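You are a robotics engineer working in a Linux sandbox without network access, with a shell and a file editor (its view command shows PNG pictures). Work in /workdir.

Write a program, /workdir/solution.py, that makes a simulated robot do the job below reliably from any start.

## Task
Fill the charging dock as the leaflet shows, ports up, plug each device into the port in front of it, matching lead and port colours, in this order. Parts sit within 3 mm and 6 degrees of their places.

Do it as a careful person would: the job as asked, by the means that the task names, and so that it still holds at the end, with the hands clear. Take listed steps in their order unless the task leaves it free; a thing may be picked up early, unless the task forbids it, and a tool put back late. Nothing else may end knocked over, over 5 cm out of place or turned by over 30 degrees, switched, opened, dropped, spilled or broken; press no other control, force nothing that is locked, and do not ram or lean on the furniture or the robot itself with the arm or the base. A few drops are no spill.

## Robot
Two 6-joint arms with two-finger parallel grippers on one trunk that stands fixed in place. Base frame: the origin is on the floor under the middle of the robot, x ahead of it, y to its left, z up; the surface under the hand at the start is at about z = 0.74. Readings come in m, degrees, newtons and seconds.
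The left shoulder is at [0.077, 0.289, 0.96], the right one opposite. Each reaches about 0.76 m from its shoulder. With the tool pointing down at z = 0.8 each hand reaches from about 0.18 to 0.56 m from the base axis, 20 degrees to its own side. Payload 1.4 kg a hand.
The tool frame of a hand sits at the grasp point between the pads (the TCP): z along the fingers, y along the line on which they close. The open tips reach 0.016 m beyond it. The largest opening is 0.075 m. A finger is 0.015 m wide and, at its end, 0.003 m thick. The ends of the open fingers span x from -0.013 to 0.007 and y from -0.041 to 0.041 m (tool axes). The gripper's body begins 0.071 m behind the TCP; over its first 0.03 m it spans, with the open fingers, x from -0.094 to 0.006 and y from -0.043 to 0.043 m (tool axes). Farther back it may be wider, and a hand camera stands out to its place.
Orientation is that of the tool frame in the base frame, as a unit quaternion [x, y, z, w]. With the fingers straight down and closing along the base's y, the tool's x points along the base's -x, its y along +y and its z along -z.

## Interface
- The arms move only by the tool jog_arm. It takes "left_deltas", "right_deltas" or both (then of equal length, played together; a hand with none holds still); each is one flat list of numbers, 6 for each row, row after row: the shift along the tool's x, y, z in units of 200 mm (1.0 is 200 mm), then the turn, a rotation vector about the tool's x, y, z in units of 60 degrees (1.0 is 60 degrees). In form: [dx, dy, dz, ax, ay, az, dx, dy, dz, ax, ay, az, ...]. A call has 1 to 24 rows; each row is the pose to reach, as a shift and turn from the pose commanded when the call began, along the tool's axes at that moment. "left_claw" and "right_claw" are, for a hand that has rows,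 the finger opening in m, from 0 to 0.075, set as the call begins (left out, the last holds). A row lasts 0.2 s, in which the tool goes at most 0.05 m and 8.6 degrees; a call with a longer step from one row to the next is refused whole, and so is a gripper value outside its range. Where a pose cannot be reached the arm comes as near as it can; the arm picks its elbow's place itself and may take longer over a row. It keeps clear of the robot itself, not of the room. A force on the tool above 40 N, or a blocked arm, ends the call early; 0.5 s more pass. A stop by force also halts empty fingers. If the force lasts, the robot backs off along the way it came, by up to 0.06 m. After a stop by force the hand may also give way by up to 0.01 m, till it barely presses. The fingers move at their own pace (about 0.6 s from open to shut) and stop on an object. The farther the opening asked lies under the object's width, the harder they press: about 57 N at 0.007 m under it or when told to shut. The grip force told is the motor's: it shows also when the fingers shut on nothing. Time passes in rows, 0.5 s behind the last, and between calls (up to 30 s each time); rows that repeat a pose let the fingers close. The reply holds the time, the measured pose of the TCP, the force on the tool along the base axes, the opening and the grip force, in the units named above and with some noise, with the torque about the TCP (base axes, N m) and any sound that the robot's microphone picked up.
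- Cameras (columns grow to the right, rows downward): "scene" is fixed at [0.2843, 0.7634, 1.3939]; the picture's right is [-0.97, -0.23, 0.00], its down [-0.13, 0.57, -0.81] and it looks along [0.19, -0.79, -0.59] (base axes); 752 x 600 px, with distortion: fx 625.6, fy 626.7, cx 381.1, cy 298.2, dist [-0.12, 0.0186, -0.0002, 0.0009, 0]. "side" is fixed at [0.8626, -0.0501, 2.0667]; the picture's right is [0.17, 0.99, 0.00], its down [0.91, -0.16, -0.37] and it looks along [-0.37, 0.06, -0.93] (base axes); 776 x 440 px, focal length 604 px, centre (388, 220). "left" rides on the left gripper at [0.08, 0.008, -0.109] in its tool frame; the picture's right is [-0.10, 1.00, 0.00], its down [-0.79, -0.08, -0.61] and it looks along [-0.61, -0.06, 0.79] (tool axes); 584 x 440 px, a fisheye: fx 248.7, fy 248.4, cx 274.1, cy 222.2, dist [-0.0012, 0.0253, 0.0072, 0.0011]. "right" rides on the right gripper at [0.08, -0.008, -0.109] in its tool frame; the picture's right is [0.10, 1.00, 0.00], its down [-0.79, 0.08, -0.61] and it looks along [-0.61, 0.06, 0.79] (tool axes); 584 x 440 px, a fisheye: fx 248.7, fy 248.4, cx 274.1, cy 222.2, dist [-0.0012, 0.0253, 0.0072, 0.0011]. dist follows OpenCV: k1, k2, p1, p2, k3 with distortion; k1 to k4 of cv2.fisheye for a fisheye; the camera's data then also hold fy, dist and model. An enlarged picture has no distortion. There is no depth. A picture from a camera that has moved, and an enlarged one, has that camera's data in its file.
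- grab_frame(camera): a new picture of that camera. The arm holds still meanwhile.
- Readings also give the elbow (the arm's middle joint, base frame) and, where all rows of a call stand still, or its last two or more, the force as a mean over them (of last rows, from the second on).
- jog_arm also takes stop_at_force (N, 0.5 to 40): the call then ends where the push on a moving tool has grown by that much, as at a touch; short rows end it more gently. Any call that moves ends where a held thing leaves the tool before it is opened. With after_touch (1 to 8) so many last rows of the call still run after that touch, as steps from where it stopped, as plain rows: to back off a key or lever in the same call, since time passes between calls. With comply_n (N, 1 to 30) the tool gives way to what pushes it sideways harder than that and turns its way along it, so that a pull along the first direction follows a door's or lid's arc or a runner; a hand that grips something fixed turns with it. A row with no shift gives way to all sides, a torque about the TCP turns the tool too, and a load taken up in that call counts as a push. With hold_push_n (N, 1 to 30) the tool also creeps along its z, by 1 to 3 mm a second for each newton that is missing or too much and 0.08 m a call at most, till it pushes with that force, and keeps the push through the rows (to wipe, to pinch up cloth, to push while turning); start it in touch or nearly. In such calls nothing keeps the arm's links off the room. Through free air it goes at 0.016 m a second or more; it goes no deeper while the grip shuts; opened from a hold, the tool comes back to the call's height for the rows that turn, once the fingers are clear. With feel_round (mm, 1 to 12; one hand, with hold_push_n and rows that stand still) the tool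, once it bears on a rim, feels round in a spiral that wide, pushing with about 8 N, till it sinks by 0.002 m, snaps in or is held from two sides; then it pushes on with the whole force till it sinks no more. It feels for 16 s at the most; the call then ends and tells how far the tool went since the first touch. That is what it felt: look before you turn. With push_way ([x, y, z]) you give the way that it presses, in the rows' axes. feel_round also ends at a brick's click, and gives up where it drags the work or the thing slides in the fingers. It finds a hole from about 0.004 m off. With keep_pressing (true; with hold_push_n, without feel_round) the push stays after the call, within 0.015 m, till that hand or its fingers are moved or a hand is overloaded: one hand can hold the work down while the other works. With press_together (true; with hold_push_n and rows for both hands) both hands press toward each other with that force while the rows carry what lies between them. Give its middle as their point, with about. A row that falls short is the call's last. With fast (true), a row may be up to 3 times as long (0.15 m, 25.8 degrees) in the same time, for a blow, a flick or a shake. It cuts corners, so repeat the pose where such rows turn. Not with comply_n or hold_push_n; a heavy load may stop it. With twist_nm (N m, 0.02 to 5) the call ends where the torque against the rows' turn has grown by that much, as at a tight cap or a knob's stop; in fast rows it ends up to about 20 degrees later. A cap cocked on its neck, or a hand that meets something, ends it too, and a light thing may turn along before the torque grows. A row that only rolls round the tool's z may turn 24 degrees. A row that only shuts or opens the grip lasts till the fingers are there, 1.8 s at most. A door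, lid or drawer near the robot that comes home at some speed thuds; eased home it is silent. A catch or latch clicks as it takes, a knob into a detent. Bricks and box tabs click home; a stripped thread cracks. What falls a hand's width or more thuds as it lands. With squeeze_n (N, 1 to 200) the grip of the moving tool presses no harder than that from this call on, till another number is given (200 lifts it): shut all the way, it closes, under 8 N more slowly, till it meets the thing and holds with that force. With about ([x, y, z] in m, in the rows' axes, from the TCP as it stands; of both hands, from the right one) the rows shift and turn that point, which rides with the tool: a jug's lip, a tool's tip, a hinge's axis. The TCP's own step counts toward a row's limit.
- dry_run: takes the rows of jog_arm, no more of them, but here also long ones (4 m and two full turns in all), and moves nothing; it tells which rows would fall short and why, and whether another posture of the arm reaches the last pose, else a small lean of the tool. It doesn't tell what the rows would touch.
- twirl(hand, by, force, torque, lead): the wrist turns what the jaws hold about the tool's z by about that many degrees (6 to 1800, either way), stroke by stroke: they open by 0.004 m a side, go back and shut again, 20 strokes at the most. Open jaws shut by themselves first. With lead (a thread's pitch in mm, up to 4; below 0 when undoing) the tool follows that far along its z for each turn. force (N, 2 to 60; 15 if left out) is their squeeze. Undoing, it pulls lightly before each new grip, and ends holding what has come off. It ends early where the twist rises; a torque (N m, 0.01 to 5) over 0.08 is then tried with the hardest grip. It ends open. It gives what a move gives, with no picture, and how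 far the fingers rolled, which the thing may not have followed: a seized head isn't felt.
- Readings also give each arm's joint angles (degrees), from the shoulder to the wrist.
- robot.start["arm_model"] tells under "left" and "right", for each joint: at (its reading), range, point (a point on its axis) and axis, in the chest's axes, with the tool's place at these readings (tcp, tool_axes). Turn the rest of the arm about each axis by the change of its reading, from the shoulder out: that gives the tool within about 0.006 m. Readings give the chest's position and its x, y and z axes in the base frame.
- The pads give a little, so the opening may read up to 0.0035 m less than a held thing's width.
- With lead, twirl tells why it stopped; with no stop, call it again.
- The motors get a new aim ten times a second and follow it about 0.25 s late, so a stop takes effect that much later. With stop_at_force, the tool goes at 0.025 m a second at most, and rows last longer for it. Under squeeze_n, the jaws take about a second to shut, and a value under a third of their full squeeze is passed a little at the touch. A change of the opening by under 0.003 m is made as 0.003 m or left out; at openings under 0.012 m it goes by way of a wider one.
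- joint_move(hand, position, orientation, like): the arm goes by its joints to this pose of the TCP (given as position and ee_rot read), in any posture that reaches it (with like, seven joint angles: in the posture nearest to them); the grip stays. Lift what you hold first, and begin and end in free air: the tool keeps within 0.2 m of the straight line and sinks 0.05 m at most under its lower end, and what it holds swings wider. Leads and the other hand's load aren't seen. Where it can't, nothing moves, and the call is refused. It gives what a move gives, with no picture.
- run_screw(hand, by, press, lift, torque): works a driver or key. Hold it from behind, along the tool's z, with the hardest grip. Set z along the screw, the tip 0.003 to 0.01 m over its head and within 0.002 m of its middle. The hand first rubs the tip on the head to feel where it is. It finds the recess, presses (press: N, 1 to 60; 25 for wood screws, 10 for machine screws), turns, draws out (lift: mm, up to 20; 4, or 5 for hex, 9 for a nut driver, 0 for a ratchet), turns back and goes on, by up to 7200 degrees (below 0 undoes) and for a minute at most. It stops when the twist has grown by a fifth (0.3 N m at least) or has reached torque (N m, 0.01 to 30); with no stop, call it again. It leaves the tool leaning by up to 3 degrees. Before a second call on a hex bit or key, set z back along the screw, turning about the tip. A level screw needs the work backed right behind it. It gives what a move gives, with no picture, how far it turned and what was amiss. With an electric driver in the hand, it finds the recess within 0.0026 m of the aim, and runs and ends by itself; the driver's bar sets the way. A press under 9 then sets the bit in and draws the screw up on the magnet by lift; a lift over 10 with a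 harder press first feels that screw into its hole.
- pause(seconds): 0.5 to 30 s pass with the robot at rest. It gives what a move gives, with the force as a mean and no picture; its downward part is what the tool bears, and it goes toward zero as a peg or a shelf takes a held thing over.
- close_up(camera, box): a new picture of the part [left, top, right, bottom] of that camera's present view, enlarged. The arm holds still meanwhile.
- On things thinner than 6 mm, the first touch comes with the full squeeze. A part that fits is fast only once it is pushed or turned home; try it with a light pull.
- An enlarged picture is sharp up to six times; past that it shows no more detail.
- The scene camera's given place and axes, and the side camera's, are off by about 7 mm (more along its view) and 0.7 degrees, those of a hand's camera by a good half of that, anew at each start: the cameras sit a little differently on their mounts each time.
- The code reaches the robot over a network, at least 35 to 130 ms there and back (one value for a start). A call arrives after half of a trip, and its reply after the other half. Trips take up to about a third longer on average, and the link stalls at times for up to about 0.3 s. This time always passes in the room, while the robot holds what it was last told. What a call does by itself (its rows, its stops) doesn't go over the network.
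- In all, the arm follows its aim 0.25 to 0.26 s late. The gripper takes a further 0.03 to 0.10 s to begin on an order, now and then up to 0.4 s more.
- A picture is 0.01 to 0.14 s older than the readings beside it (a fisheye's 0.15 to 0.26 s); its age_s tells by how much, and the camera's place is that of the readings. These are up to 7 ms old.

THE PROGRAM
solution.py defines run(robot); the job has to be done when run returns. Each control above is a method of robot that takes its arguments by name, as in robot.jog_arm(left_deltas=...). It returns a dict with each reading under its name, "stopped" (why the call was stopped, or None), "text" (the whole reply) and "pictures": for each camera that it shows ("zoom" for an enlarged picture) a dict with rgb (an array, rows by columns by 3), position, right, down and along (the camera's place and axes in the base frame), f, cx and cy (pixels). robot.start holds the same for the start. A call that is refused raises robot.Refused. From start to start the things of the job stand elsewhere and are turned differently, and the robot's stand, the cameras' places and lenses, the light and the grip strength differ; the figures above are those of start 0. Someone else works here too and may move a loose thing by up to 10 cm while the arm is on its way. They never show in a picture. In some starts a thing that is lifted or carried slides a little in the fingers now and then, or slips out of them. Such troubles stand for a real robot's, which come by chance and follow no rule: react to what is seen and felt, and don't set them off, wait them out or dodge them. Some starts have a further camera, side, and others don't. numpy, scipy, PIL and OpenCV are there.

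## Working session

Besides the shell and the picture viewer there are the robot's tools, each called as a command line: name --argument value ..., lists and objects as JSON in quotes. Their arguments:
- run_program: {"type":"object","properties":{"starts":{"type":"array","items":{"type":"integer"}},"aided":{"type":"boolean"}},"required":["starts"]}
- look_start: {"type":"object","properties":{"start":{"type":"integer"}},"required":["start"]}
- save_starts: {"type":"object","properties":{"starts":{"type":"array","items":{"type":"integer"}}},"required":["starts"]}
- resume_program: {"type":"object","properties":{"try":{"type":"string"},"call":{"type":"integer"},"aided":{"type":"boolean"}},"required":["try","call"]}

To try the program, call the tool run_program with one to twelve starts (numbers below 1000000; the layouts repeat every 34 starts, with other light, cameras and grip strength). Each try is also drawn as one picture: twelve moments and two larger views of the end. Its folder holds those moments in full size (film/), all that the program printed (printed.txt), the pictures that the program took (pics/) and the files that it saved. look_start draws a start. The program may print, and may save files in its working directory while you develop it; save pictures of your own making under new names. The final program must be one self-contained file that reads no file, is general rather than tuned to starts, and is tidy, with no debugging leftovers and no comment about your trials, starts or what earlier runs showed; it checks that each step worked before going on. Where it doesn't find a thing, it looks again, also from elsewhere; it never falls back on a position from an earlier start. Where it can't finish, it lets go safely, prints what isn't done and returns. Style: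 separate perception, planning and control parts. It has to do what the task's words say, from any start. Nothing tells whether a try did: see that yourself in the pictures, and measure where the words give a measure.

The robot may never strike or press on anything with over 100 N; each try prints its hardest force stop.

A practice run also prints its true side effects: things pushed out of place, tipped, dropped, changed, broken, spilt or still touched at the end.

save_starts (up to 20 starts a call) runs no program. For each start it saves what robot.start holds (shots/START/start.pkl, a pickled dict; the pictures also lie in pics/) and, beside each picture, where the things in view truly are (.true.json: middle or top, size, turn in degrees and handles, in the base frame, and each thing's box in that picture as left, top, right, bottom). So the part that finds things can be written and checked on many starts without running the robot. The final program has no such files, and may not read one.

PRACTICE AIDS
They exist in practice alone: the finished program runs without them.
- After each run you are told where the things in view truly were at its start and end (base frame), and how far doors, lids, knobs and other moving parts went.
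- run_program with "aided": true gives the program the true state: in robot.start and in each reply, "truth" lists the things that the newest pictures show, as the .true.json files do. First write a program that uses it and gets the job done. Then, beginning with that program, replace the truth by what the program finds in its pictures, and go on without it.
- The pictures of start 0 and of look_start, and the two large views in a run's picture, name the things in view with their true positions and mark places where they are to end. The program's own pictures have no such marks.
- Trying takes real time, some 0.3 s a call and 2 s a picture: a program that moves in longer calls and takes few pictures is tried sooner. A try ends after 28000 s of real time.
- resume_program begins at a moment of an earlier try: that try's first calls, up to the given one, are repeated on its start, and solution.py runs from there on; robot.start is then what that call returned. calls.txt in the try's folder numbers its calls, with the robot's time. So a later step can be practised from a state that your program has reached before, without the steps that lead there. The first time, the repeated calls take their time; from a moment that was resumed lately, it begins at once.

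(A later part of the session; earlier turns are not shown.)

```bash
cd /workdir && cat src/72_eyes.py
```

```text
# ======================================================================
# Control: looking
# ======================================================================

KINDRED = {"grey": "white"}
DOCK_PATTERN = lattice((-0.06, 0.05), (-0.11, 0.11), [0])


class FixedCamera:
    """A camera of the room."""

    def __init__(self, robot, name, arms):
        self.robot, self.name, self.arms = robot, name, arms
        self.lens = View(robot.start["pictures"][name])
        self.error = np.eye(4)

    def posed(self, picture):
        view = View(picture, self.lens.table)
        view.frame = self.error @ view.told
        view.blockers = self.ready().blockers
        return view

    def ready(self):
        """The camera as it is now, for telling what it would see."""
        self.lens.frame = self.error @ self.lens.told
        self.lens.blockers = [solid for arm in self.arms for solid in arm.solids()]
        return self.lens

    def glance(self):
        return self.posed(self.robot.grab_frame(camera=self.name)["pictures"][self.name])

    def look(self, points, margin=6):
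        box = self.ready().box_around(points, margin)
        return self.posed(self.robot.close_up(camera=self.name, box=box)["pictures"]["zoom"])

    def register(self, dock):
        """Corrects the camera's pose by the dock."""
        view = self.look(apply(dock, DOCK_PATTERN), 25)
        model = DOCK_EDGES.placed(inverse(view.frame) @ dock)
        seen = search_dock(view)[1]
        start = view.frame if seen is None else seen @ inverse(dock) @ view.frame
        fit = fit_pose([view], lambda *_: model, view.frame, spreads([8, 8, 12], 1.0), (7 * MM, *FINE_REACHES), start)
        print("register", self.name, fit.support, gap(view.frame, fit.frame) * U)
        if fit.support > 0.35:
            self.error = view.frame @ inverse(fit.frame) @ self.error


class Eyes:
    """Brings cameras to bear on things, and keeps them calibrated."""

    def __init__(self, robot, arms, scene):
        self.arms, self.scene = arms, scene
        self.fixed = [FixedCamera(robot, name, arms) for name in ("scene", "side") if name in robot.start["pictures"]]

    def park(self, arm):
        rest = pose((0.24, arm.chain.side * 0.52, 0.99), hand_rotation(arm.chain.side * 30, 10))
        if apart(arm.tool, rest)[0] > 0.04:
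            if not self.scene.surveyed:
                arm.rise(self.scene.obstacles())
            arm.travel(rest, self.scene.obstacles())

    def call(self, arm):
        """Clears the table for one arm."""
        self.park(arm.partner)

    def dock_in(self, view):
        """The dock's fit in a view, without any guess."""
        score, frame = search_dock(view)
        if score < 0.9:
            return Fit(frame, np.zeros((6, 6)), 0.0, 0)
        return fit_pose([view], lambda *_: DOCK_EDGES, frame, spreads([15, 15, 1], [0.3, 0.3, 4]), (6 * MM, *FINE_REACHES[:3]))

    def find_dock(self):
        def views():
            yield from (camera.glance() for camera in self.fixed)
            for arm, y in itertools.product(self.arms[::-1], (-0.1, 0.1, -0.3)):
                yield from (arm.glance() for _ in self.tour(arm, np.array([0.48, y, TABLE_Z]), (0.3, 0.42), 50, 1))

        for view in views():
            fit = self.dock_in(view)
            if fit.support > 0.5:
                self.scene.set_dock(flat_pose(*fit.frame[:2, 3], TABLE_Z + DOCK_SIZE[2], yaw_of(fit.frame)))
                return
        raise Setback("the dock is nowhere to be seen")

    def tour(self, arm, target, distances, elevation, count, subject=()):
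        """Brings a hand's camera to look at a point, time after time, from sides that differ as much as they can."""
        obstacles = self.scene.obstacles()
        tools = arm.planner.viewpoints(target, distances, obstacles, arm.opening, elevation)
        eyes = (tools @ arm.calibration.mount)[:, :3, 3]
        clear = in_sight(target, eyes, [solid for solid in self.scene.solids(*subject) if solid.distance(target) > 0], -MM)
        if not clear.any():
            return
        self.call(arm)
        tools, sights = tools[clear], unit(eyes[clear] - target)
        angles = arm.chain.solve(tools)[0] * Planner.EFFORT
        effort = lambda: np.linalg.norm(angles - arm.chain.solve(arm.tool)[0] * Planner.EFFORT, axis=-1)
        traits = np.c_[sights, angles / 120]
        chosen = [np.argmin(effort() / 400 - sights[:, 2])]
        while len(chosen) < min(count, len(tools)):
            chosen.append(np.linalg.norm(traits[:, None] - traits[chosen], axis=-1).min(1).argmax())
        while chosen:
            tool = tools[chosen.pop(0)]
            if arm.planner.slack(tool) > 2:
                arm.travel(tool, obstacles)
                yield
            chosen.sort(key=effort().__getitem__)

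    def seat_camera(self, arm):
        """Measures how the camera sits on the hand, by the fingers."""
        for opening in (0.02, WIDE_OPEN):
            arm.set_fingers(opening)
            view = arm.look(apply(arm.tool, lattice([0.007], np.array([-1, 1]) * (opening / 2 + 0.012), (0.02, -0.035))))
            view.frame, view.blockers = np.eye(4), []
            fit = fit_pose([view], lambda *_: finger_edges(arm.opening), inverse(arm.calibration.mount),
                           spreads(5, 0.6), (8 * MM, 6 * MM, *FINE_REACHES))
            if fit.support > 0.6:
                carry = adjoint(inverse(fit.frame))
                arm.calibration.add_seat(inverse(fit.frame), carry.T @ fit.information @ carry)

    def sight_dock(self, arm):
        """Learns where the hand truly is from one picture of the dock."""
        dock = self.scene.dock
        view = arm.look(apply(dock, DOCK_PATTERN), 15)
        starts = (search_dock(view, rise * MM)[1] for rise in (0, 10, -10, 20, -20))
        for start in itertools.chain([dock], starts):
            fit = fit_pose([view], lambda *_: DOCK_EDGES, dock, spreads(30, 8), (6 * MM, *FINE_REACHES), start)
            if fit.support > 0.62:
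                print("sight", round(fit.support, 2), gap(dock, fit.frame) * U)
                arm.calibration.add_sighting(arm.reading, dock @ inverse(fit.frame) @ view.frame, dock, fit.information)
                return
        print("sight failed")

    def calibrate(self, arm):
        self.seat_camera(arm)
        target = self.scene.dock[:3, 3] + 0.02 * Z + 0.04 * arm.chain.side * Y
        for count in (8, 4, 4):
            for _ in self.tour(arm, target, (0.22, 0.34), 30, count):
                self.sight_dock(arm)
            if len(arm.calibration.sightings) >= 6:
                return
        raise Setback(f"the {arm.name} hand's camera does not make out the dock")

    def overview(self, arms):
        """Wide pictures from above of the table before some arms."""
        views = []
        for arm in sorted(arms, key=lambda arm: abs(arm.tool[1, 3])):
            arm.rise(self.scene.obstacles())
            for x, y in ((0.36, 0.0), (0.52, 0.1), (0.52, 0.35), (0.33, 0.35)):
                target = np.array([x, y * arm.chain.side, TABLE_Z + 0.04])
                views += [arm.glance() for _ in self.tour(arm, target, (0.28, 0.42), 48, 1, self.scene.parts)]
        self.park(arm)
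        views += [camera.glance() for camera in self.fixed]
        return views

    def evidence(self, views, part):
        others = [other for other in self.scene.parts if other is not part and other.frame is not None]
        tint = part.shape.body.tint
        alike = [other.solid for other in others if KINDRED.get(other.shape.body.tint, other.shape.body.tint) == KINDRED.get(tint, tint)]
        alike += [Solid.box(lead.port.frame @ pose(lead.port.depth * Z), RING_SIZE) for lead in self.scene.leads if lead.colour == tint]
        veils = ("grey", "black") if part is self.scene.rack else ()
        return [Evidence(view, tint, self.scene.solids(part), alike + ROBOT_STAND, veils) for view in views]

    def find_rack(self, views):
        """Finds the rack, and by what stands in it which way round it is."""
        scene = self.scene
        found = search(RACK, self.evidence(views, scene.rack), (*TABLE_AREA[0], TABLE_Z + 6 * MM),
                       (*TABLE_AREA[1], TABLE_Z + RACK.size[2]), STANDING)
        if not found or found[0][0] < 0.15:
            raise Setback("the rack is nowhere to be seen")
        contents = {part: part.place.seat for part in scene.within(scene.rack_slots)}
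        frames = found[0][1] @ HALF_TURNS
        scores = sum((agreement(part.shape, frames @ seat, self.evidence(views, part), 4 * MM)
                      for part, seat in contents.items() if part.shape is not DIVIDER), np.zeros(2))
        members = [(RACK, np.eye(4))] + [(part.shape, seat) for part, seat in contents.items()]

        def model(view, frame):
            solids = [shape.solid(frame @ seat) for shape, seat in members]
            return Edges.join([shape_edges(shape, view, frame @ seat, solids[:k] + solids[k + 1:] + scene.solids()).placed(seat)
                               for k, (shape, seat) in enumerate(members)])

        fit = fit_pose(views, model, frames[scores.argmax()], spreads([8, 8, 0.1], [0.01, 0.01, 3]), (9 * MM, 6 * MM, 4 * MM, 3 * MM))
        print("rack", round(found[0][0], 2), round(fit.support, 2), fit.frame[:3, 3] * 1000, yaw_of(fit.frame))
        scene.set_rack(fit.frame)

    def likely_poses(self, views, part):
        """Searches the whole table for a part, first as it would stand, then in any pose. Gives merits and poses."""
        evidence, shape, found = self.evidence(views, part), part.shape, []
        corners = (*TABLE_AREA[0], TABLE_Z + 3 * MM), (*TABLE_AREA[1], TABLE_Z + shape.size[2])
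        for stances in (STANDING, LYING)[shape is DIVIDER:]:
            for score, frame, _ in search(shape, evidence, *corners, stances, tumbling=stances is LYING):
                fit = fit_part(views, shape, frame, pose(apply(frame, shape.body.centre)), spreads([6, 6, 0.5], [0.3, 0.3, 8]),
                               self.scene.solids(part), WIDE_REACHES[1:4])
                found.append((score + fit.support * min(fit.count / 300, 1), fit.frame))
            found.sort(key=lambda entry: -entry[0])
            if found and found[0][0] > 0.9:
                break
        print("find", shape.name, [(round(f[0], 2), f[1][:3, 3] * 1000) for f in found[:3]])
        return found

    def find(self, views, part):
        for merit, frame in self.likely_poses(views, part)[:4]:
            part.frame = frame
            if (merit > 0.9 and part.standing) or self.confirm(part, 3):
                return
        part.frame = None
        raise Setback(f"the {part.shape.name} is nowhere to be seen")

    def survey(self):
        """Finds the rack and all dividers and devices that are not in the dock."""
        scene = self.scene
        views = self.overview(self.arms)
        loose = [part for part in scene.devices[::-1] + scene.dividers if not part.depth]
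        for part in [scene.rack, *loose, *scene.within(scene.rack_slots)]:
            part.frame = None
        self.find_rack(views)
        for part in loose:
            self.find(views, part)
        for view in views[::-1]:
            scene.note_bare(view)
        scene.surveyed = True

    def close_views(self, target, half_width, count):
        """Close pictures, from above and from several sides, of what lies around a point."""
        for arm in sorted(self.arms, key=lambda arm: arm.chain.side * (0.1 - target[1])):
            around = target + CUBE * (2 * half_width, 2 * half_width, 0.02)
            views = [arm.look(around) for _ in self.tour(arm, target, half_width + np.array([0.13, 0.23]), 52, count, self.scene.plugs)]
            if views:
                return views
        return []

    def identify_plugs(self, lead, spot):
        """Takes a close look at a spot, and tells apart the missing plugs of a lead that are there."""
        views, options = self.close_views(spot, 0.055, 2), []
        for plug in (plug for plug in lead.loose_plugs if plug.frame is None and views):
            options += [(*option, plug) for option in plug_poses(plug.shape, views, self.evidence(views, plug), spot, self.scene.solids())]
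        for merit, frame, plug in sorted(options, key=lambda option: -option[0]):
            others = [other.middle for other, _ in lead.ends if other.frame is not None]
            if merit > 1.0 and plug.frame is None and all(np.linalg.norm(apply(frame, plug.shape.body.centre) - other) > 11 * MM for other in others):
                goal = dict(lead.ends)[plug]
                plug.frame, plug.place = frame, goal if frame[2, 2] > 0.9 and apart(frame, goal.frame)[0] < 9 * MM else None
                plug.snapped = plug.place is goal and plug.height < 2 * MM
                print("  plug", plug.shape.name, round(merit, 2), frame[:3, 3] * 1000, frame[:3, 2], frame[2, 0].round(2))
                for view in views: NOTES.append(("fit", view.call, plug.shape.name, frame))

    def find_plugs(self, lead):
        """Searches for a lead's loose plugs: before the dock, then before the right arm, then everywhere."""
        lead.stir()
        sweeps = (lambda: self.close_views(lead.waiting_spot - 0.06 * lead.outward, 0.15, 3),
                  lambda: self.overview(self.arms[1:]), lambda: self.overview(self.arms))
        for sweep in sweeps[not lead.handled:]:
            views, looked_at = sweep(), []
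            for view in views[::-1]:
                self.scene.note_bare(view)
            for spot in blobs(lead.narrow.shape, self.evidence(views, lead.loose_plugs[0]), (*TABLE_AREA[0], TABLE_Z + 4 * MM),
                              (*TABLE_AREA[1], TABLE_Z + 0.07), 5):
                if all(np.linalg.norm(spot - other) > 0.03 for other in looked_at):
                    looked_at.append(spot)
                    print("  spot", lead.colour, spot * 1000)
                    self.identify_plugs(lead, spot)
                if all(plug.frame is not None for plug in lead.loose_plugs):
                    return
        if all(plug.frame is None for plug in lead.loose_plugs):
            raise Setback(f"the {lead.colour} lead is nowhere to be seen")

    def find_cord(self, lead):
        """Points at which a lead's cord lies free on the table behind its loose plugs, and its direction there."""
        behind = [plug.middle + 0.09 * unit(plug.frame[:3, 2] * (1, 1, 0)) for plug in lead.loose_plugs if plug.frame is not None]
        middle = np.r_[np.mean(behind, 0)[:2], TABLE_Z]
        views = self.close_views(middle, 0.11, 3)
        if not views:
            raise Setback(f"the {lead.colour} lead is out of sight")
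        points, yaws = cord_points(views, lead.colour, middle - 0.13, middle + 0.13, self.scene.solids())
        behind_plugs = lead.distance_to_tips(points) > 0.055
        return points[behind_plugs], yaws[behind_plugs]

    def anchored(self, view, place, others, shift_mm):
        """Sets a view right by a device's socket, or else by the edges around a place. Tells whether that worked."""
        if place.is_socket and anchor_at_socket(view, place.mouth, others, 3.0):
            return True
        return anchor(view, self.scene.landmarks(place, view), others, shift_mm)

    def post_watcher(self, hold, place):
        """Brings the free hand's camera to where it sees a held plug and its port from the side."""
        arm, target = hold.arm.partner, place.mouth[:3, 3]
        solids = self.scene.solids() + [solid.placed(pose(target - hold.frame[:3, 3] + 4 * MM * Z)) for solid in hold.arm.solids()]
        tools = arm.planner.viewpoints(target, (0.23, 0.34), solids + hold.arm.solids(), arm.opening, 24)
        eyes = (tools @ arm.calibration.mount)[:, :3, 3]
        clear = np.all([in_sight(point, eyes, solids) for point in target + lattice((-0.005, 0.005), [0], (0.002, 0.008))], 0)
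        if clear.any():
            sights = unit(eyes[clear] - target)
            costs = np.abs(np.abs(sights @ hold.arm.tool[:3, 1]) - 0.85) + 0.5 * np.abs(sights[:, 2] - 0.52) + 0.5 / arm.planner.slack(tools[clear])
            print("  WATCH", len(tools), clear.sum(), sights[costs.argmin()], costs.min().round(2))
            with contextlib.suppress(Setback):
                arm.travel(tools[clear][costs.argmin()], self.scene.obstacles())

    def side_views(self, cameras, shape, frame, place):
        """Pictures from those of some cameras that see a part's lower end and what it is to go into."""
        scene, skin = self.scene, shape.skin()
        points = apply(frame, skin)
        for camera in cameras:
            if camera.ready().sees(points[skin[:, 2] < (0.3 if shape.is_plug else 0.5) * shape.size[2]], scene.solids()).mean() > 0.5:
                view = camera.look(points, 20)
                if self.anchored(view, place, [*scene.solids(place.host), shape.solid(frame)], 2.0):
                    yield view

    def measure(self, arm, part, shift_mm=6.0):
        """Takes a close look at a part that isn't held, and updates its pose. Tells whether it was seen."""
        scene, shape, place = self.scene, part.shape, part.place
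        others = scene.solids(part)
        view = arm.look(apply(part.frame, shape.skin()), 22 if part.depth else 12)
        pivot, prior = pose(part.middle), spreads([shift_mm, shift_mm, 2.5], [0.6, 0.6, shift_mm])
        slack = prior * 1.5 if place or part.standing else spreads(1.5 * shift_mm, 8)
        if part.is_loose_plug:
            pivot, prior, slack = plug_pivot(shape, part.frame), spreads([4, 4, 0.6], [8, 2, 6]), spreads([5, 5, 0.6], [20, 2, 10])
        elif part.depth and self.anchored(view, place, scene.solids(place.host), min(shift_mm, 4.0)):
            arm.trust(view)
            pivot, prior = place.frame @ pose(place.depth / 2 * Z), spreads([0.6, 0.6, 2.0 if shape.is_plug else 0.4], [2.5, 1.0, 1.0])
            slack = spreads([1, 1, 3], [4, 5, 2])
        fit = best_fit([view], shape, part.frame, pivot, prior, slack, others, 0.62 if part.depth and not shape.is_plug else 0.86)
        share = colour_share([view], shape, fit.frame, others)
        print("  measure", shape.name, round(fit.support, 2), fit.count, round(share, 2), gap(part.frame, fit.frame) * U)
        NOTES.append(("fit", view.call, shape.name, fit.frame))
        if fit.support < (0.72 if share < 0.4 else 0.55) or fit.count < 25:
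            return False
        part.frame = port_up(view, shape, fit.frame, others) if shape.has_port else fit.frame
        return True

    def confirm(self, part, looks=1):
        """Measures a part from wherever it can be seen well. Tells whether it is there."""
        seen, target = 0, apply(part.frame, (0, 0, 0.8 * part.shape.size[2]))
        for arm in sorted(self.arms, key=lambda arm: np.linalg.norm(arm.tool[:3, 3] - target)):
            for _ in self.tour(arm, target, (0.17, 0.3), 35, 3, [part]):
                seen += self.measure(arm, part)
                if seen >= looks:
                    return True
        return seen > 0

    def insist(self, part):
        """It is a setback if a part is not to be seen from anywhere at the place where it should be."""
        if not self.confirm(part):
            part.forget()
            raise Setback(f"the {part.shape.name} is not where it was")

    def inspect(self):
        """Looks once more at every plug; one that has come out is forgotten."""
        for plug in self.scene.plugs:
            if plug.snapped and not self.confirm(plug):
                print("GONE", plug.shape.name)
                plug.forget()

    def spot(self, hold, guess):
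        """Where the free hand's camera sees a plug that the other hand holds out."""
        shape = hold.part.shape
        view = hold.arm.partner.look(apply(guess, shape.skin()), 22)
        pivot = pose(apply(guess, shape.body.centre), hold.arm.tool[:3, :3])
        rig = [solid.placed(hold.grip.tool) for solid in gripper_solids(hold.grip.width)]
        view.blockers = hold.arm.partner.solids()[-len(rig):]
        fit = best_fit([view], replace(shape, cover=rig), guess, pivot, spreads(3, [1, 3, 1]), spreads(4, [1.5, 5, 1.5]), [], 0.75)
        print("  offered", round(fit.support, 2), fit.count, gap(guess, fit.frame) * U)
        NOTES.append(("fit", view.call, shape.name, fit.frame))
        if fit.support < 0.5 or fit.count < 15:
            raise Setback(f"the {shape.name} is not in the hand as it should be")
        return fit.frame

    def gauge(self, hold, place):
        """Measures how a part sits in the hand and, near a deep place, where the hand is."""
        scene, arm, shape = self.scene, hold.arm, hold.part.shape
        others = scene.solids()
        views = [arm.look(apply(hold.frame, shape.skin()), 40 if place.is_socket else 22)]
        if place.depth and self.anchored(views[0], place, [*scene.solids(place.host), shape.solid(hold.frame)], 3.0):
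            arm.trust(views[0])
        if place.depth and not shape.is_plug:
            views += self.side_views(self.fixed, shape, hold.frame, place)
        prior = spreads([1.5, 0.4, 1.5], [0.8, 2, 0.8]) if len(views) > 1 else spreads([0.5, 0.4, 0.5], [0.8, 0.6, 0.8])
        fit = best_fit(views, shape, hold.frame, arm.tool @ pose(PAD), prior, spreads([4, 0.5, 4], [1, 9, 1]), others,
                       0.8 if len(views) > 1 else 0.6)
        share = colour_share(views[:1], shape, fit.frame, others)
        print("  gauge", shape.name, len(views), round(fit.support, 2), fit.count, round(share, 2), gap(hold.frame, fit.frame) * U)
        for view in views: NOTES.append(("fit", view.call, shape.name, fit.frame))
        if fit.support < (0.6 if share < 0.35 and not shape.is_plug else 0.45):
            raise Setback(f"the {shape.name} is not in the hand as it should be")
        hold.seen_at(fit.frame)
        if shape.is_plug and place.depth:
            self.gauge_from_side(hold, place, views[0].eye)

    def gauge_from_side(self, hold, place, eye):
        """Measures what the hand's own camera tells badly: how far from it a held plug's tip is, and how the plug leans."""
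        shape, tip = hold.part.shape, hold.frame[:3, 3]
        sight = unit(tip - eye)
        across = unit(np.cross(hold.arm.tool[:3, 1], sight))
        pivot = pose(tip, np.c_[across, np.cross(sight, across), sight])
        for view in self.side_views([hold.arm.partner, *self.fixed], shape, hold.frame, place):
            fit = best_fit([view], shape, hold.frame, pivot, spreads([0.6, 0.3, 2.5], [0.3, 2.5, 0.3]),
                           spreads([0.6, 0.3, 4], [0.3, 7, 0.3]), self.scene.solids(), 0.7)
            print("  side", round(fit.support, 2), fit.count, gap(hold.frame, fit.frame) * U)
            NOTES.append(("fit", view.call, shape.name, fit.frame))
            if fit.support > 0.5:
                return hold.seen_at(fit.frame)
```

```bash
cd /workdir && cat src/80_hands.py
```

```text
# ======================================================================
# Control: picking up and putting in
# ======================================================================

TAPS = np.vstack([np.zeros(3), turn(Z, np.array([180, 60, 300, 0, 120, 240])) @ X])


@dataclass
class Hold:
    arm: Arm
    part: Part
    grip: Grip
    setbacks: int = 0

    @property
    def frame(self):
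        """Where the part is."""
        return self.arm.tool @ inverse(self.grip.tool)

    def seen_at(self, frame):
        self.grip = Grip(inverse(frame) @ self.arm.tool, self.grip.width)
        self.arm.load = replace(self.arm.load, points=apply(inverse(self.grip.tool), self.part.shape.skin()))

    def bearing(self, frame, newtons):
        """The aims at which the part stays at a pose and pushes down with each of some forces."""
        return self.arm.chain.bearing(frame @ self.grip.tool, frame[:3, 3], newtons)


class Hands:
    """Moves one part at a time, and checks each step by sight and by the arm's readings."""

    def __init__(self, scene, eyes):
        self.scene, self.eyes, self.hold = scene, eyes, None

    def seize(self, arm, part, grip, play):
        """Closes the fingers on a part. Tells False if a close look shows that it needs another grip."""
        self.eyes.call(arm)
        above = lambda height: shifted(part.grip_frame @ grip.tool, height * way_out(part.frame, part.grip_frame @ grip.tool))
        arm.reopen(grip.opening(play), self.scene.obstacles())
        arm.travel(above(STAND_OFF), self.scene.obstacles())
        planned = part.grip_frame
        seen = self.eyes.measure(arm, part)
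        if not seen:
            self.eyes.insist(part)
        distance, angle = apart(planned, part.grip_frame)
        if distance > 8 * MM or angle > 8:
            return False
        if not seen:
            self.eyes.call(arm)
            arm.travel(above(STAND_OFF), self.scene.obstacles())
            self.eyes.measure(arm, part)
        arm.slide(above(26 * MM))
        arm.settle(above(0 if part.standing else 4 * MM), 0.6)
        if not part.standing:
            arm.slide(above(-3 * MM), 2.5 * MM)
        grip = grip.closed_at(inverse(part.grip_frame) @ arm.tool)
        arm.set_fingers(0.0)
        print("  gripped", arm.opening * 1000, grip.width * 1000, arm.force)
        if part.is_loose_plug:
            grip = min(grip, grip.rolled(part.shape), key=lambda option: abs(arm.opening - option.width))
        if abs(arm.opening - grip.width) > 3.7 * MM:
            self.release(arm, grip.opening(play), part.frame)
            raise Setback(f"the fingers missed the {part.shape.name}")
        self.hold = Hold(arm, part, grip)
        arm.load = Load(apply(inverse(grip.tool), part.shape.skin()))
        return True

    def lift(self):
        arm, part = self.hold.arm, self.hold.part
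        if part.shape.is_plug:
            lead = self.scene.lead_of(part)
            lead.stir()
            lead.handled, arm.load.tether, arm.load.leash = True, lead.tether(part), LEAD_LENGTH - 0.08
        rise = part.depth + 25 * MM
        part.forget()
        arm.slide(shifted(arm.aim, rise * Z), 5 * MM)
        self.check_hold()

    def check_hold(self):
        hold = self.hold
        if hold.arm.opening < hold.grip.width - 3.7 * MM:
            hold.arm.load, self.hold = NO_LOAD, None
            raise Setback(f"the {hold.part.shape.name} slipped out")

    def take_stock(self):
        """After a surprise: forgets a part that is no longer in the fingers."""
        if self.hold is not None:
            self.hold.setbacks += 1
            self.hold.arm.set_fingers(0.0)
            with contextlib.suppress(Setback):
                self.check_hold()

    def release(self, arm, opening, frame):
        """Opens the fingers and backs them off a part."""
        arm.set_fingers(opening)
        arm.load, self.hold = NO_LOAD, None
        arm.slide(shifted(arm.aim, STAND_OFF * way_out(frame, arm.aim)), 7 * MM)

    def hover(self, frame):
        """Brings the held part to a little above a pose, from higher up, so that the joints' friction acts one way."""
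        arm, tools = self.hold.arm, shifted(frame @ self.hold.grip.tool, np.c_[[15, 15, 13, 11, 9]] * MM * Z)
        arm.play(np.concatenate([line(arm.aim, tools[0], 6 * MM), tools[1:]]))

    def align(self, place, mouth):
        """Looks at the held part above the mouth of its place, and again if that brings a big correction."""
        for _ in range(3):
            self.hover(mouth)
            self.check_hold()
            expected = self.hold.frame
            self.eyes.gauge(self.hold, place)
            print("  align", gap(mouth, self.hold.frame) * U)
            if np.all(np.abs(gap(expected, self.hold.frame)) < spreads(4, 3)):
                return

    def home_in(self, mouth, place=None):
        """Lowers the held part to just above a pose in small steps that make up for the arm's lag, with a last look at a place."""
        hold = self.hold
        self.hover(mouth)
        for height in (7, 5.5, 4, 3, 2, 1.5, 1.2):
            if height == 3 and place is not None:
                self.eyes.gauge(hold, place)
            if height < 2 and np.abs(gap(mouth, hold.frame)[:2]).max() < 0.55 * MM:
                break
            hold.arm.make_up(inverse(hold.grip.tool), 0.7)
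            hold.arm.slide(shifted(mouth @ hold.grip.tool, height * MM * Z))
            print("  home", gap(mouth, hold.frame) * U, hold.arm.force)

    def tap_in(self, place, mouth, scatter):
        """Dips the held part into the mouth of its place, each time a little elsewhere, till it goes in."""
        hold = self.hold
        for aside in TAPS * scatter:
            self.home_in(shifted(mouth, aside), None if aside.any() else place)
            hold.arm.play(shifted(mouth @ hold.grip.tool, aside + np.c_[[1, 0, -1, -2, -3.5, -5, -6]] * MM * Z))
            print("  tap", aside[:2] * 1000, gap(mouth, hold.frame) * U, hold.arm.force)
            if (hold.frame - mouth)[2, 3] < -3.7 * MM:
                return True
        return False

    def set_down(self, frame):
        """Lowers the held part till it bears, then takes the push off. Tells whether it got all the way down."""
        hold, arm = self.hold, self.hold.arm
        home = frame @ hold.grip.tool
        give = (hold.bearing(frame, [1.0])[0] @ inverse(hold.grip.tool) - frame)[:3, 3]
        pushing = shifted(home, -np.c_[[2, 4, 5]] * MM * (0.25 * Z + 0.75 * give / give[2]))
        arm.play(np.concatenate([line(arm.aim, home, 2.5 * MM), pushing]))
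        print("  down", gap(frame, hold.frame) * U, arm.force)
        height = (hold.frame - frame)[2, 3]
        arm.slide(shifted(home, max(height - MM, -3 * MM) * Z))
        return height < 3.5 * MM

    def push(self, frame, since, newtons):
        """Brings the held plug's push from one force to another. Tells what is left of it: nothing if the arm was stopped."""
        try:
            self.hold.arm.play(self.hold.bearing(frame, np.linspace(since, newtons, max(4, int(abs(newtons - since) / 6) + 2))))
        except Setback as setback:
            print("  STOP", setback)
            return 0
        return newtons

    def press_home(self, mouth, frame):
        """Presses the held plug onto its port, harder and harder. Tells whether it is heard to snap in."""
        hold, arm = self.hold, self.hold.arm
        entered, pushed = shifted(mouth, -2.5 * MM * Z), 0
        arm.heard.discard("snap")
        arm.slide(entered @ hold.grip.tool, 1.2 * MM)
        print("  dip", gap(frame, hold.frame) * U, arm.force)
        for newtons in (5, 10, 15, 20, 24, 28, 32, 36):
            pushed = self.push(entered, pushed, newtons)
            print("  press", newtons, gap(frame, hold.frame) * U, arm.force, arm.heard)
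            if "snap" in arm.heard or np.linalg.norm(arm.force) > 32:
                break
        if "snap" in arm.heard:
            entered, pushed = frame, self.push(frame, pushed, min(newtons + 3, 20))
        self.push(entered, self.push(entered, pushed, pushed / 2), 0)
        print("  down", gap(frame, hold.frame) * U, arm.force, "snap" in arm.heard)
        return "snap" in arm.heard

    def hand_over(self, frame, grip):
        """Holds the plug out at a pose, where the other hand takes it in a grip."""
        hold, giver, taker, obstacles = self.hold, self.hold.arm, self.hold.arm.partner, self.scene.obstacles()
        self.eyes.call(giver)
        taker.reopen(grip.opening(TAKING_PLAY), obstacles)
        giver.travel(frame @ hold.grip.tool, obstacles, pace=0.7)
        self.check_hold()
        frame = hold.frame
        taker.travel(frame @ grip.tool @ pose(-STAND_OFF * Z), obstacles)
        for distance in (14 * MM, 0):
            frame = self.eyes.spot(hold, frame)
            taker.settle(frame @ grip.tool @ pose(-distance * Z), 0.5)
        grip = grip.closed_at(inverse(frame) @ taker.tool)
        taker.set_fingers(0.0)
        print("  taken", taker.opening * 1000, grip.width * 1000, taker.force)
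        if abs(taker.opening - grip.width) > 2.5 * MM:
            self.back_off(taker, grip.opening(TAKING_PLAY))
            raise Setback(f"the {taker.name} hand missed the {hold.part.shape.name}")
        self.hold = Hold(taker, hold.part, grip)
        taker.load, giver.load = giver.load, NO_LOAD
        self.hold.seen_at(self.hold.frame)
        self.back_off(giver, hold.grip.opening(RELEASE_PLAY))
        self.check_hold()

    def back_off(self, arm, opening):
        arm.set_fingers(opening)
        arm.slide(arm.aim @ pose(-STAND_OFF * Z), 7 * MM)

    def carry(self, mouth):
        """Takes the held part to above a pose."""
        hold, arm = self.hold, self.hold.arm
        self.eyes.call(arm)
        obstacles = self.scene.obstacles(hold.part)
        above = shifted(mouth @ hold.grip.tool, np.c_[[20, 35, 50, 65]] * MM * Z)
        room = arm.planner.clearance(above, obstacles, arm.opening, arm.load)
        room = np.where(arm.planner.slack(above) > 2, np.minimum(room, Planner.MARGIN), -1)
        arm.travel(above[room.argmax()], obstacles, pace=0.7)
        self.check_hold()

    def put(self, place, frame):
        hold, arm = self.hold, self.hold.arm
        mouth = frame @ pose(place.depth * Z)
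        self.carry(mouth)
        for attempt, aside in enumerate(TAPS):
            if hold.part.shape.is_plug and attempt % 3 == 0:
                self.eyes.post_watcher(hold, place)
            self.align(place, mouth)
            if hold.part.shape.is_plug:
                self.home_in(shifted(mouth, 0.6 * MM * aside), place)
                if self.press_home(shifted(mouth, 0.6 * MM * aside), frame):
                    break
            elif (not place.depth or self.tap_in(place, mouth, (0.9 + 0.2 * attempt) * MM)) and self.set_down(frame):
                break
        else:
            arm.slide(shifted(mouth @ hold.grip.tool, 20 * MM * Z), 5 * MM)
            raise Setback(f"the {hold.part.shape.name} does not go in")
        self.leave(place, frame)

    def leave(self, place, frame):
        """Lets go of the held part in its place and, unless it has snapped in, looks whether it stays there."""
        hold, part = self.hold, self.hold.part
        part.frame, part.place, part.snapped = frame, place, part.shape.is_plug
        self.release(hold.arm, hold.grip.opening(RELEASE_PLAY), frame)
        if not part.snapped and not self.eyes.measure(hold.arm, part, 2.0):
            self.eyes.insist(part)
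        if part.sits_in(self.scene.pockets):
            part.frame = frame

    def lay_aside(self, frame):
        """Sets the held part on the table by feel. Where it comes to rest has to be seen anew."""
        hold = self.hold
        self.carry(frame)
        hold.arm.slide(shifted(frame @ hold.grip.tool, -4 * MM * Z), 4 * MM)
        self.release(hold.arm, hold.grip.opening(RELEASE_PLAY), frame)

    def let_down(self):
        """Lowers the held part straight down till it touches something, and lets go of it there."""
        hold = self.hold
        with contextlib.suppress(Setback):
            hold.arm.slide(shifted(hold.arm.aim, (TABLE_Z - hold.arm.tool[2, 3]) * Z), 5 * MM, stop_at_force=10)
        self.release(hold.arm, hold.grip.opening(RELEASE_PLAY), hold.frame)

    def touch_down(self, arm, tool, opening):
        """Sets the fingertips on the table by feel. Tells how far above the pose the arm then aims."""
        self.eyes.call(arm)
        arm.reopen(opening, self.scene.obstacles())
        arm.travel(shifted(tool, STAND_OFF * Z), self.scene.obstacles())
        arm.slide(shifted(tool, 18 * MM * Z), 6 * MM)
        for height in (13, 9):
            arm.make_up()
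            arm.slide(shifted(tool, height * MM * Z), 3 * MM)
        free = arm.force[2]
        for height in range(1, -16, -3):
            arm.slide(shifted(tool, height * MM * Z), 3 * MM)
            print("  touch", height, (arm.tool - tool)[:3, 3] * 1000, arm.force, free)
            if arm.force[2] > free + 6:
                break
        return height * MM

    def rake(self, arm, lead, stroke):
        """Draws a cord closer with the shut fingers."""
        height = self.touch_down(arm, stroke[0], 0.0)
        lead.stir()
        arm.play(shifted(stroke, (height + MM) * Z))
        arm.slide(shifted(stroke[-1], STAND_OFF * Z))

    def tug(self, arm, lead, pinch, lifted, load, laying):
        """Lifts a lead by its cord and lays it down elsewhere."""
        self.touch_down(arm, pinch, PINCH_OPENING)
        lead.stir()
        lead.tugs += 1
        arm.set_fingers(PINCH_WIDTH)
        print("  pinched", arm.opening * 1000, arm.squeeze)
        try:
            arm.slide(shifted(pinch, 0.02 * Z), 5 * MM)
            print("  lifted", arm.opening * 1000, arm.squeeze)
            if arm.squeeze < 3:
                raise Setback(f"the fingers missed the {lead.colour} lead")
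            arm.load, lead.handled = load, True
            arm.slide(lifted)
            arm.travel(laying[0], self.scene.obstacles(), pace=0.5)
            arm.play(np.concatenate([laying[[0] * 6], laying]))
            print("  laid", arm.opening * 1000, arm.squeeze)
        finally:
            arm.load = NO_LOAD
            arm.set_fingers(PINCH_OPENING)
            arm.slide(shifted(arm.aim, STAND_OFF * Z))
```

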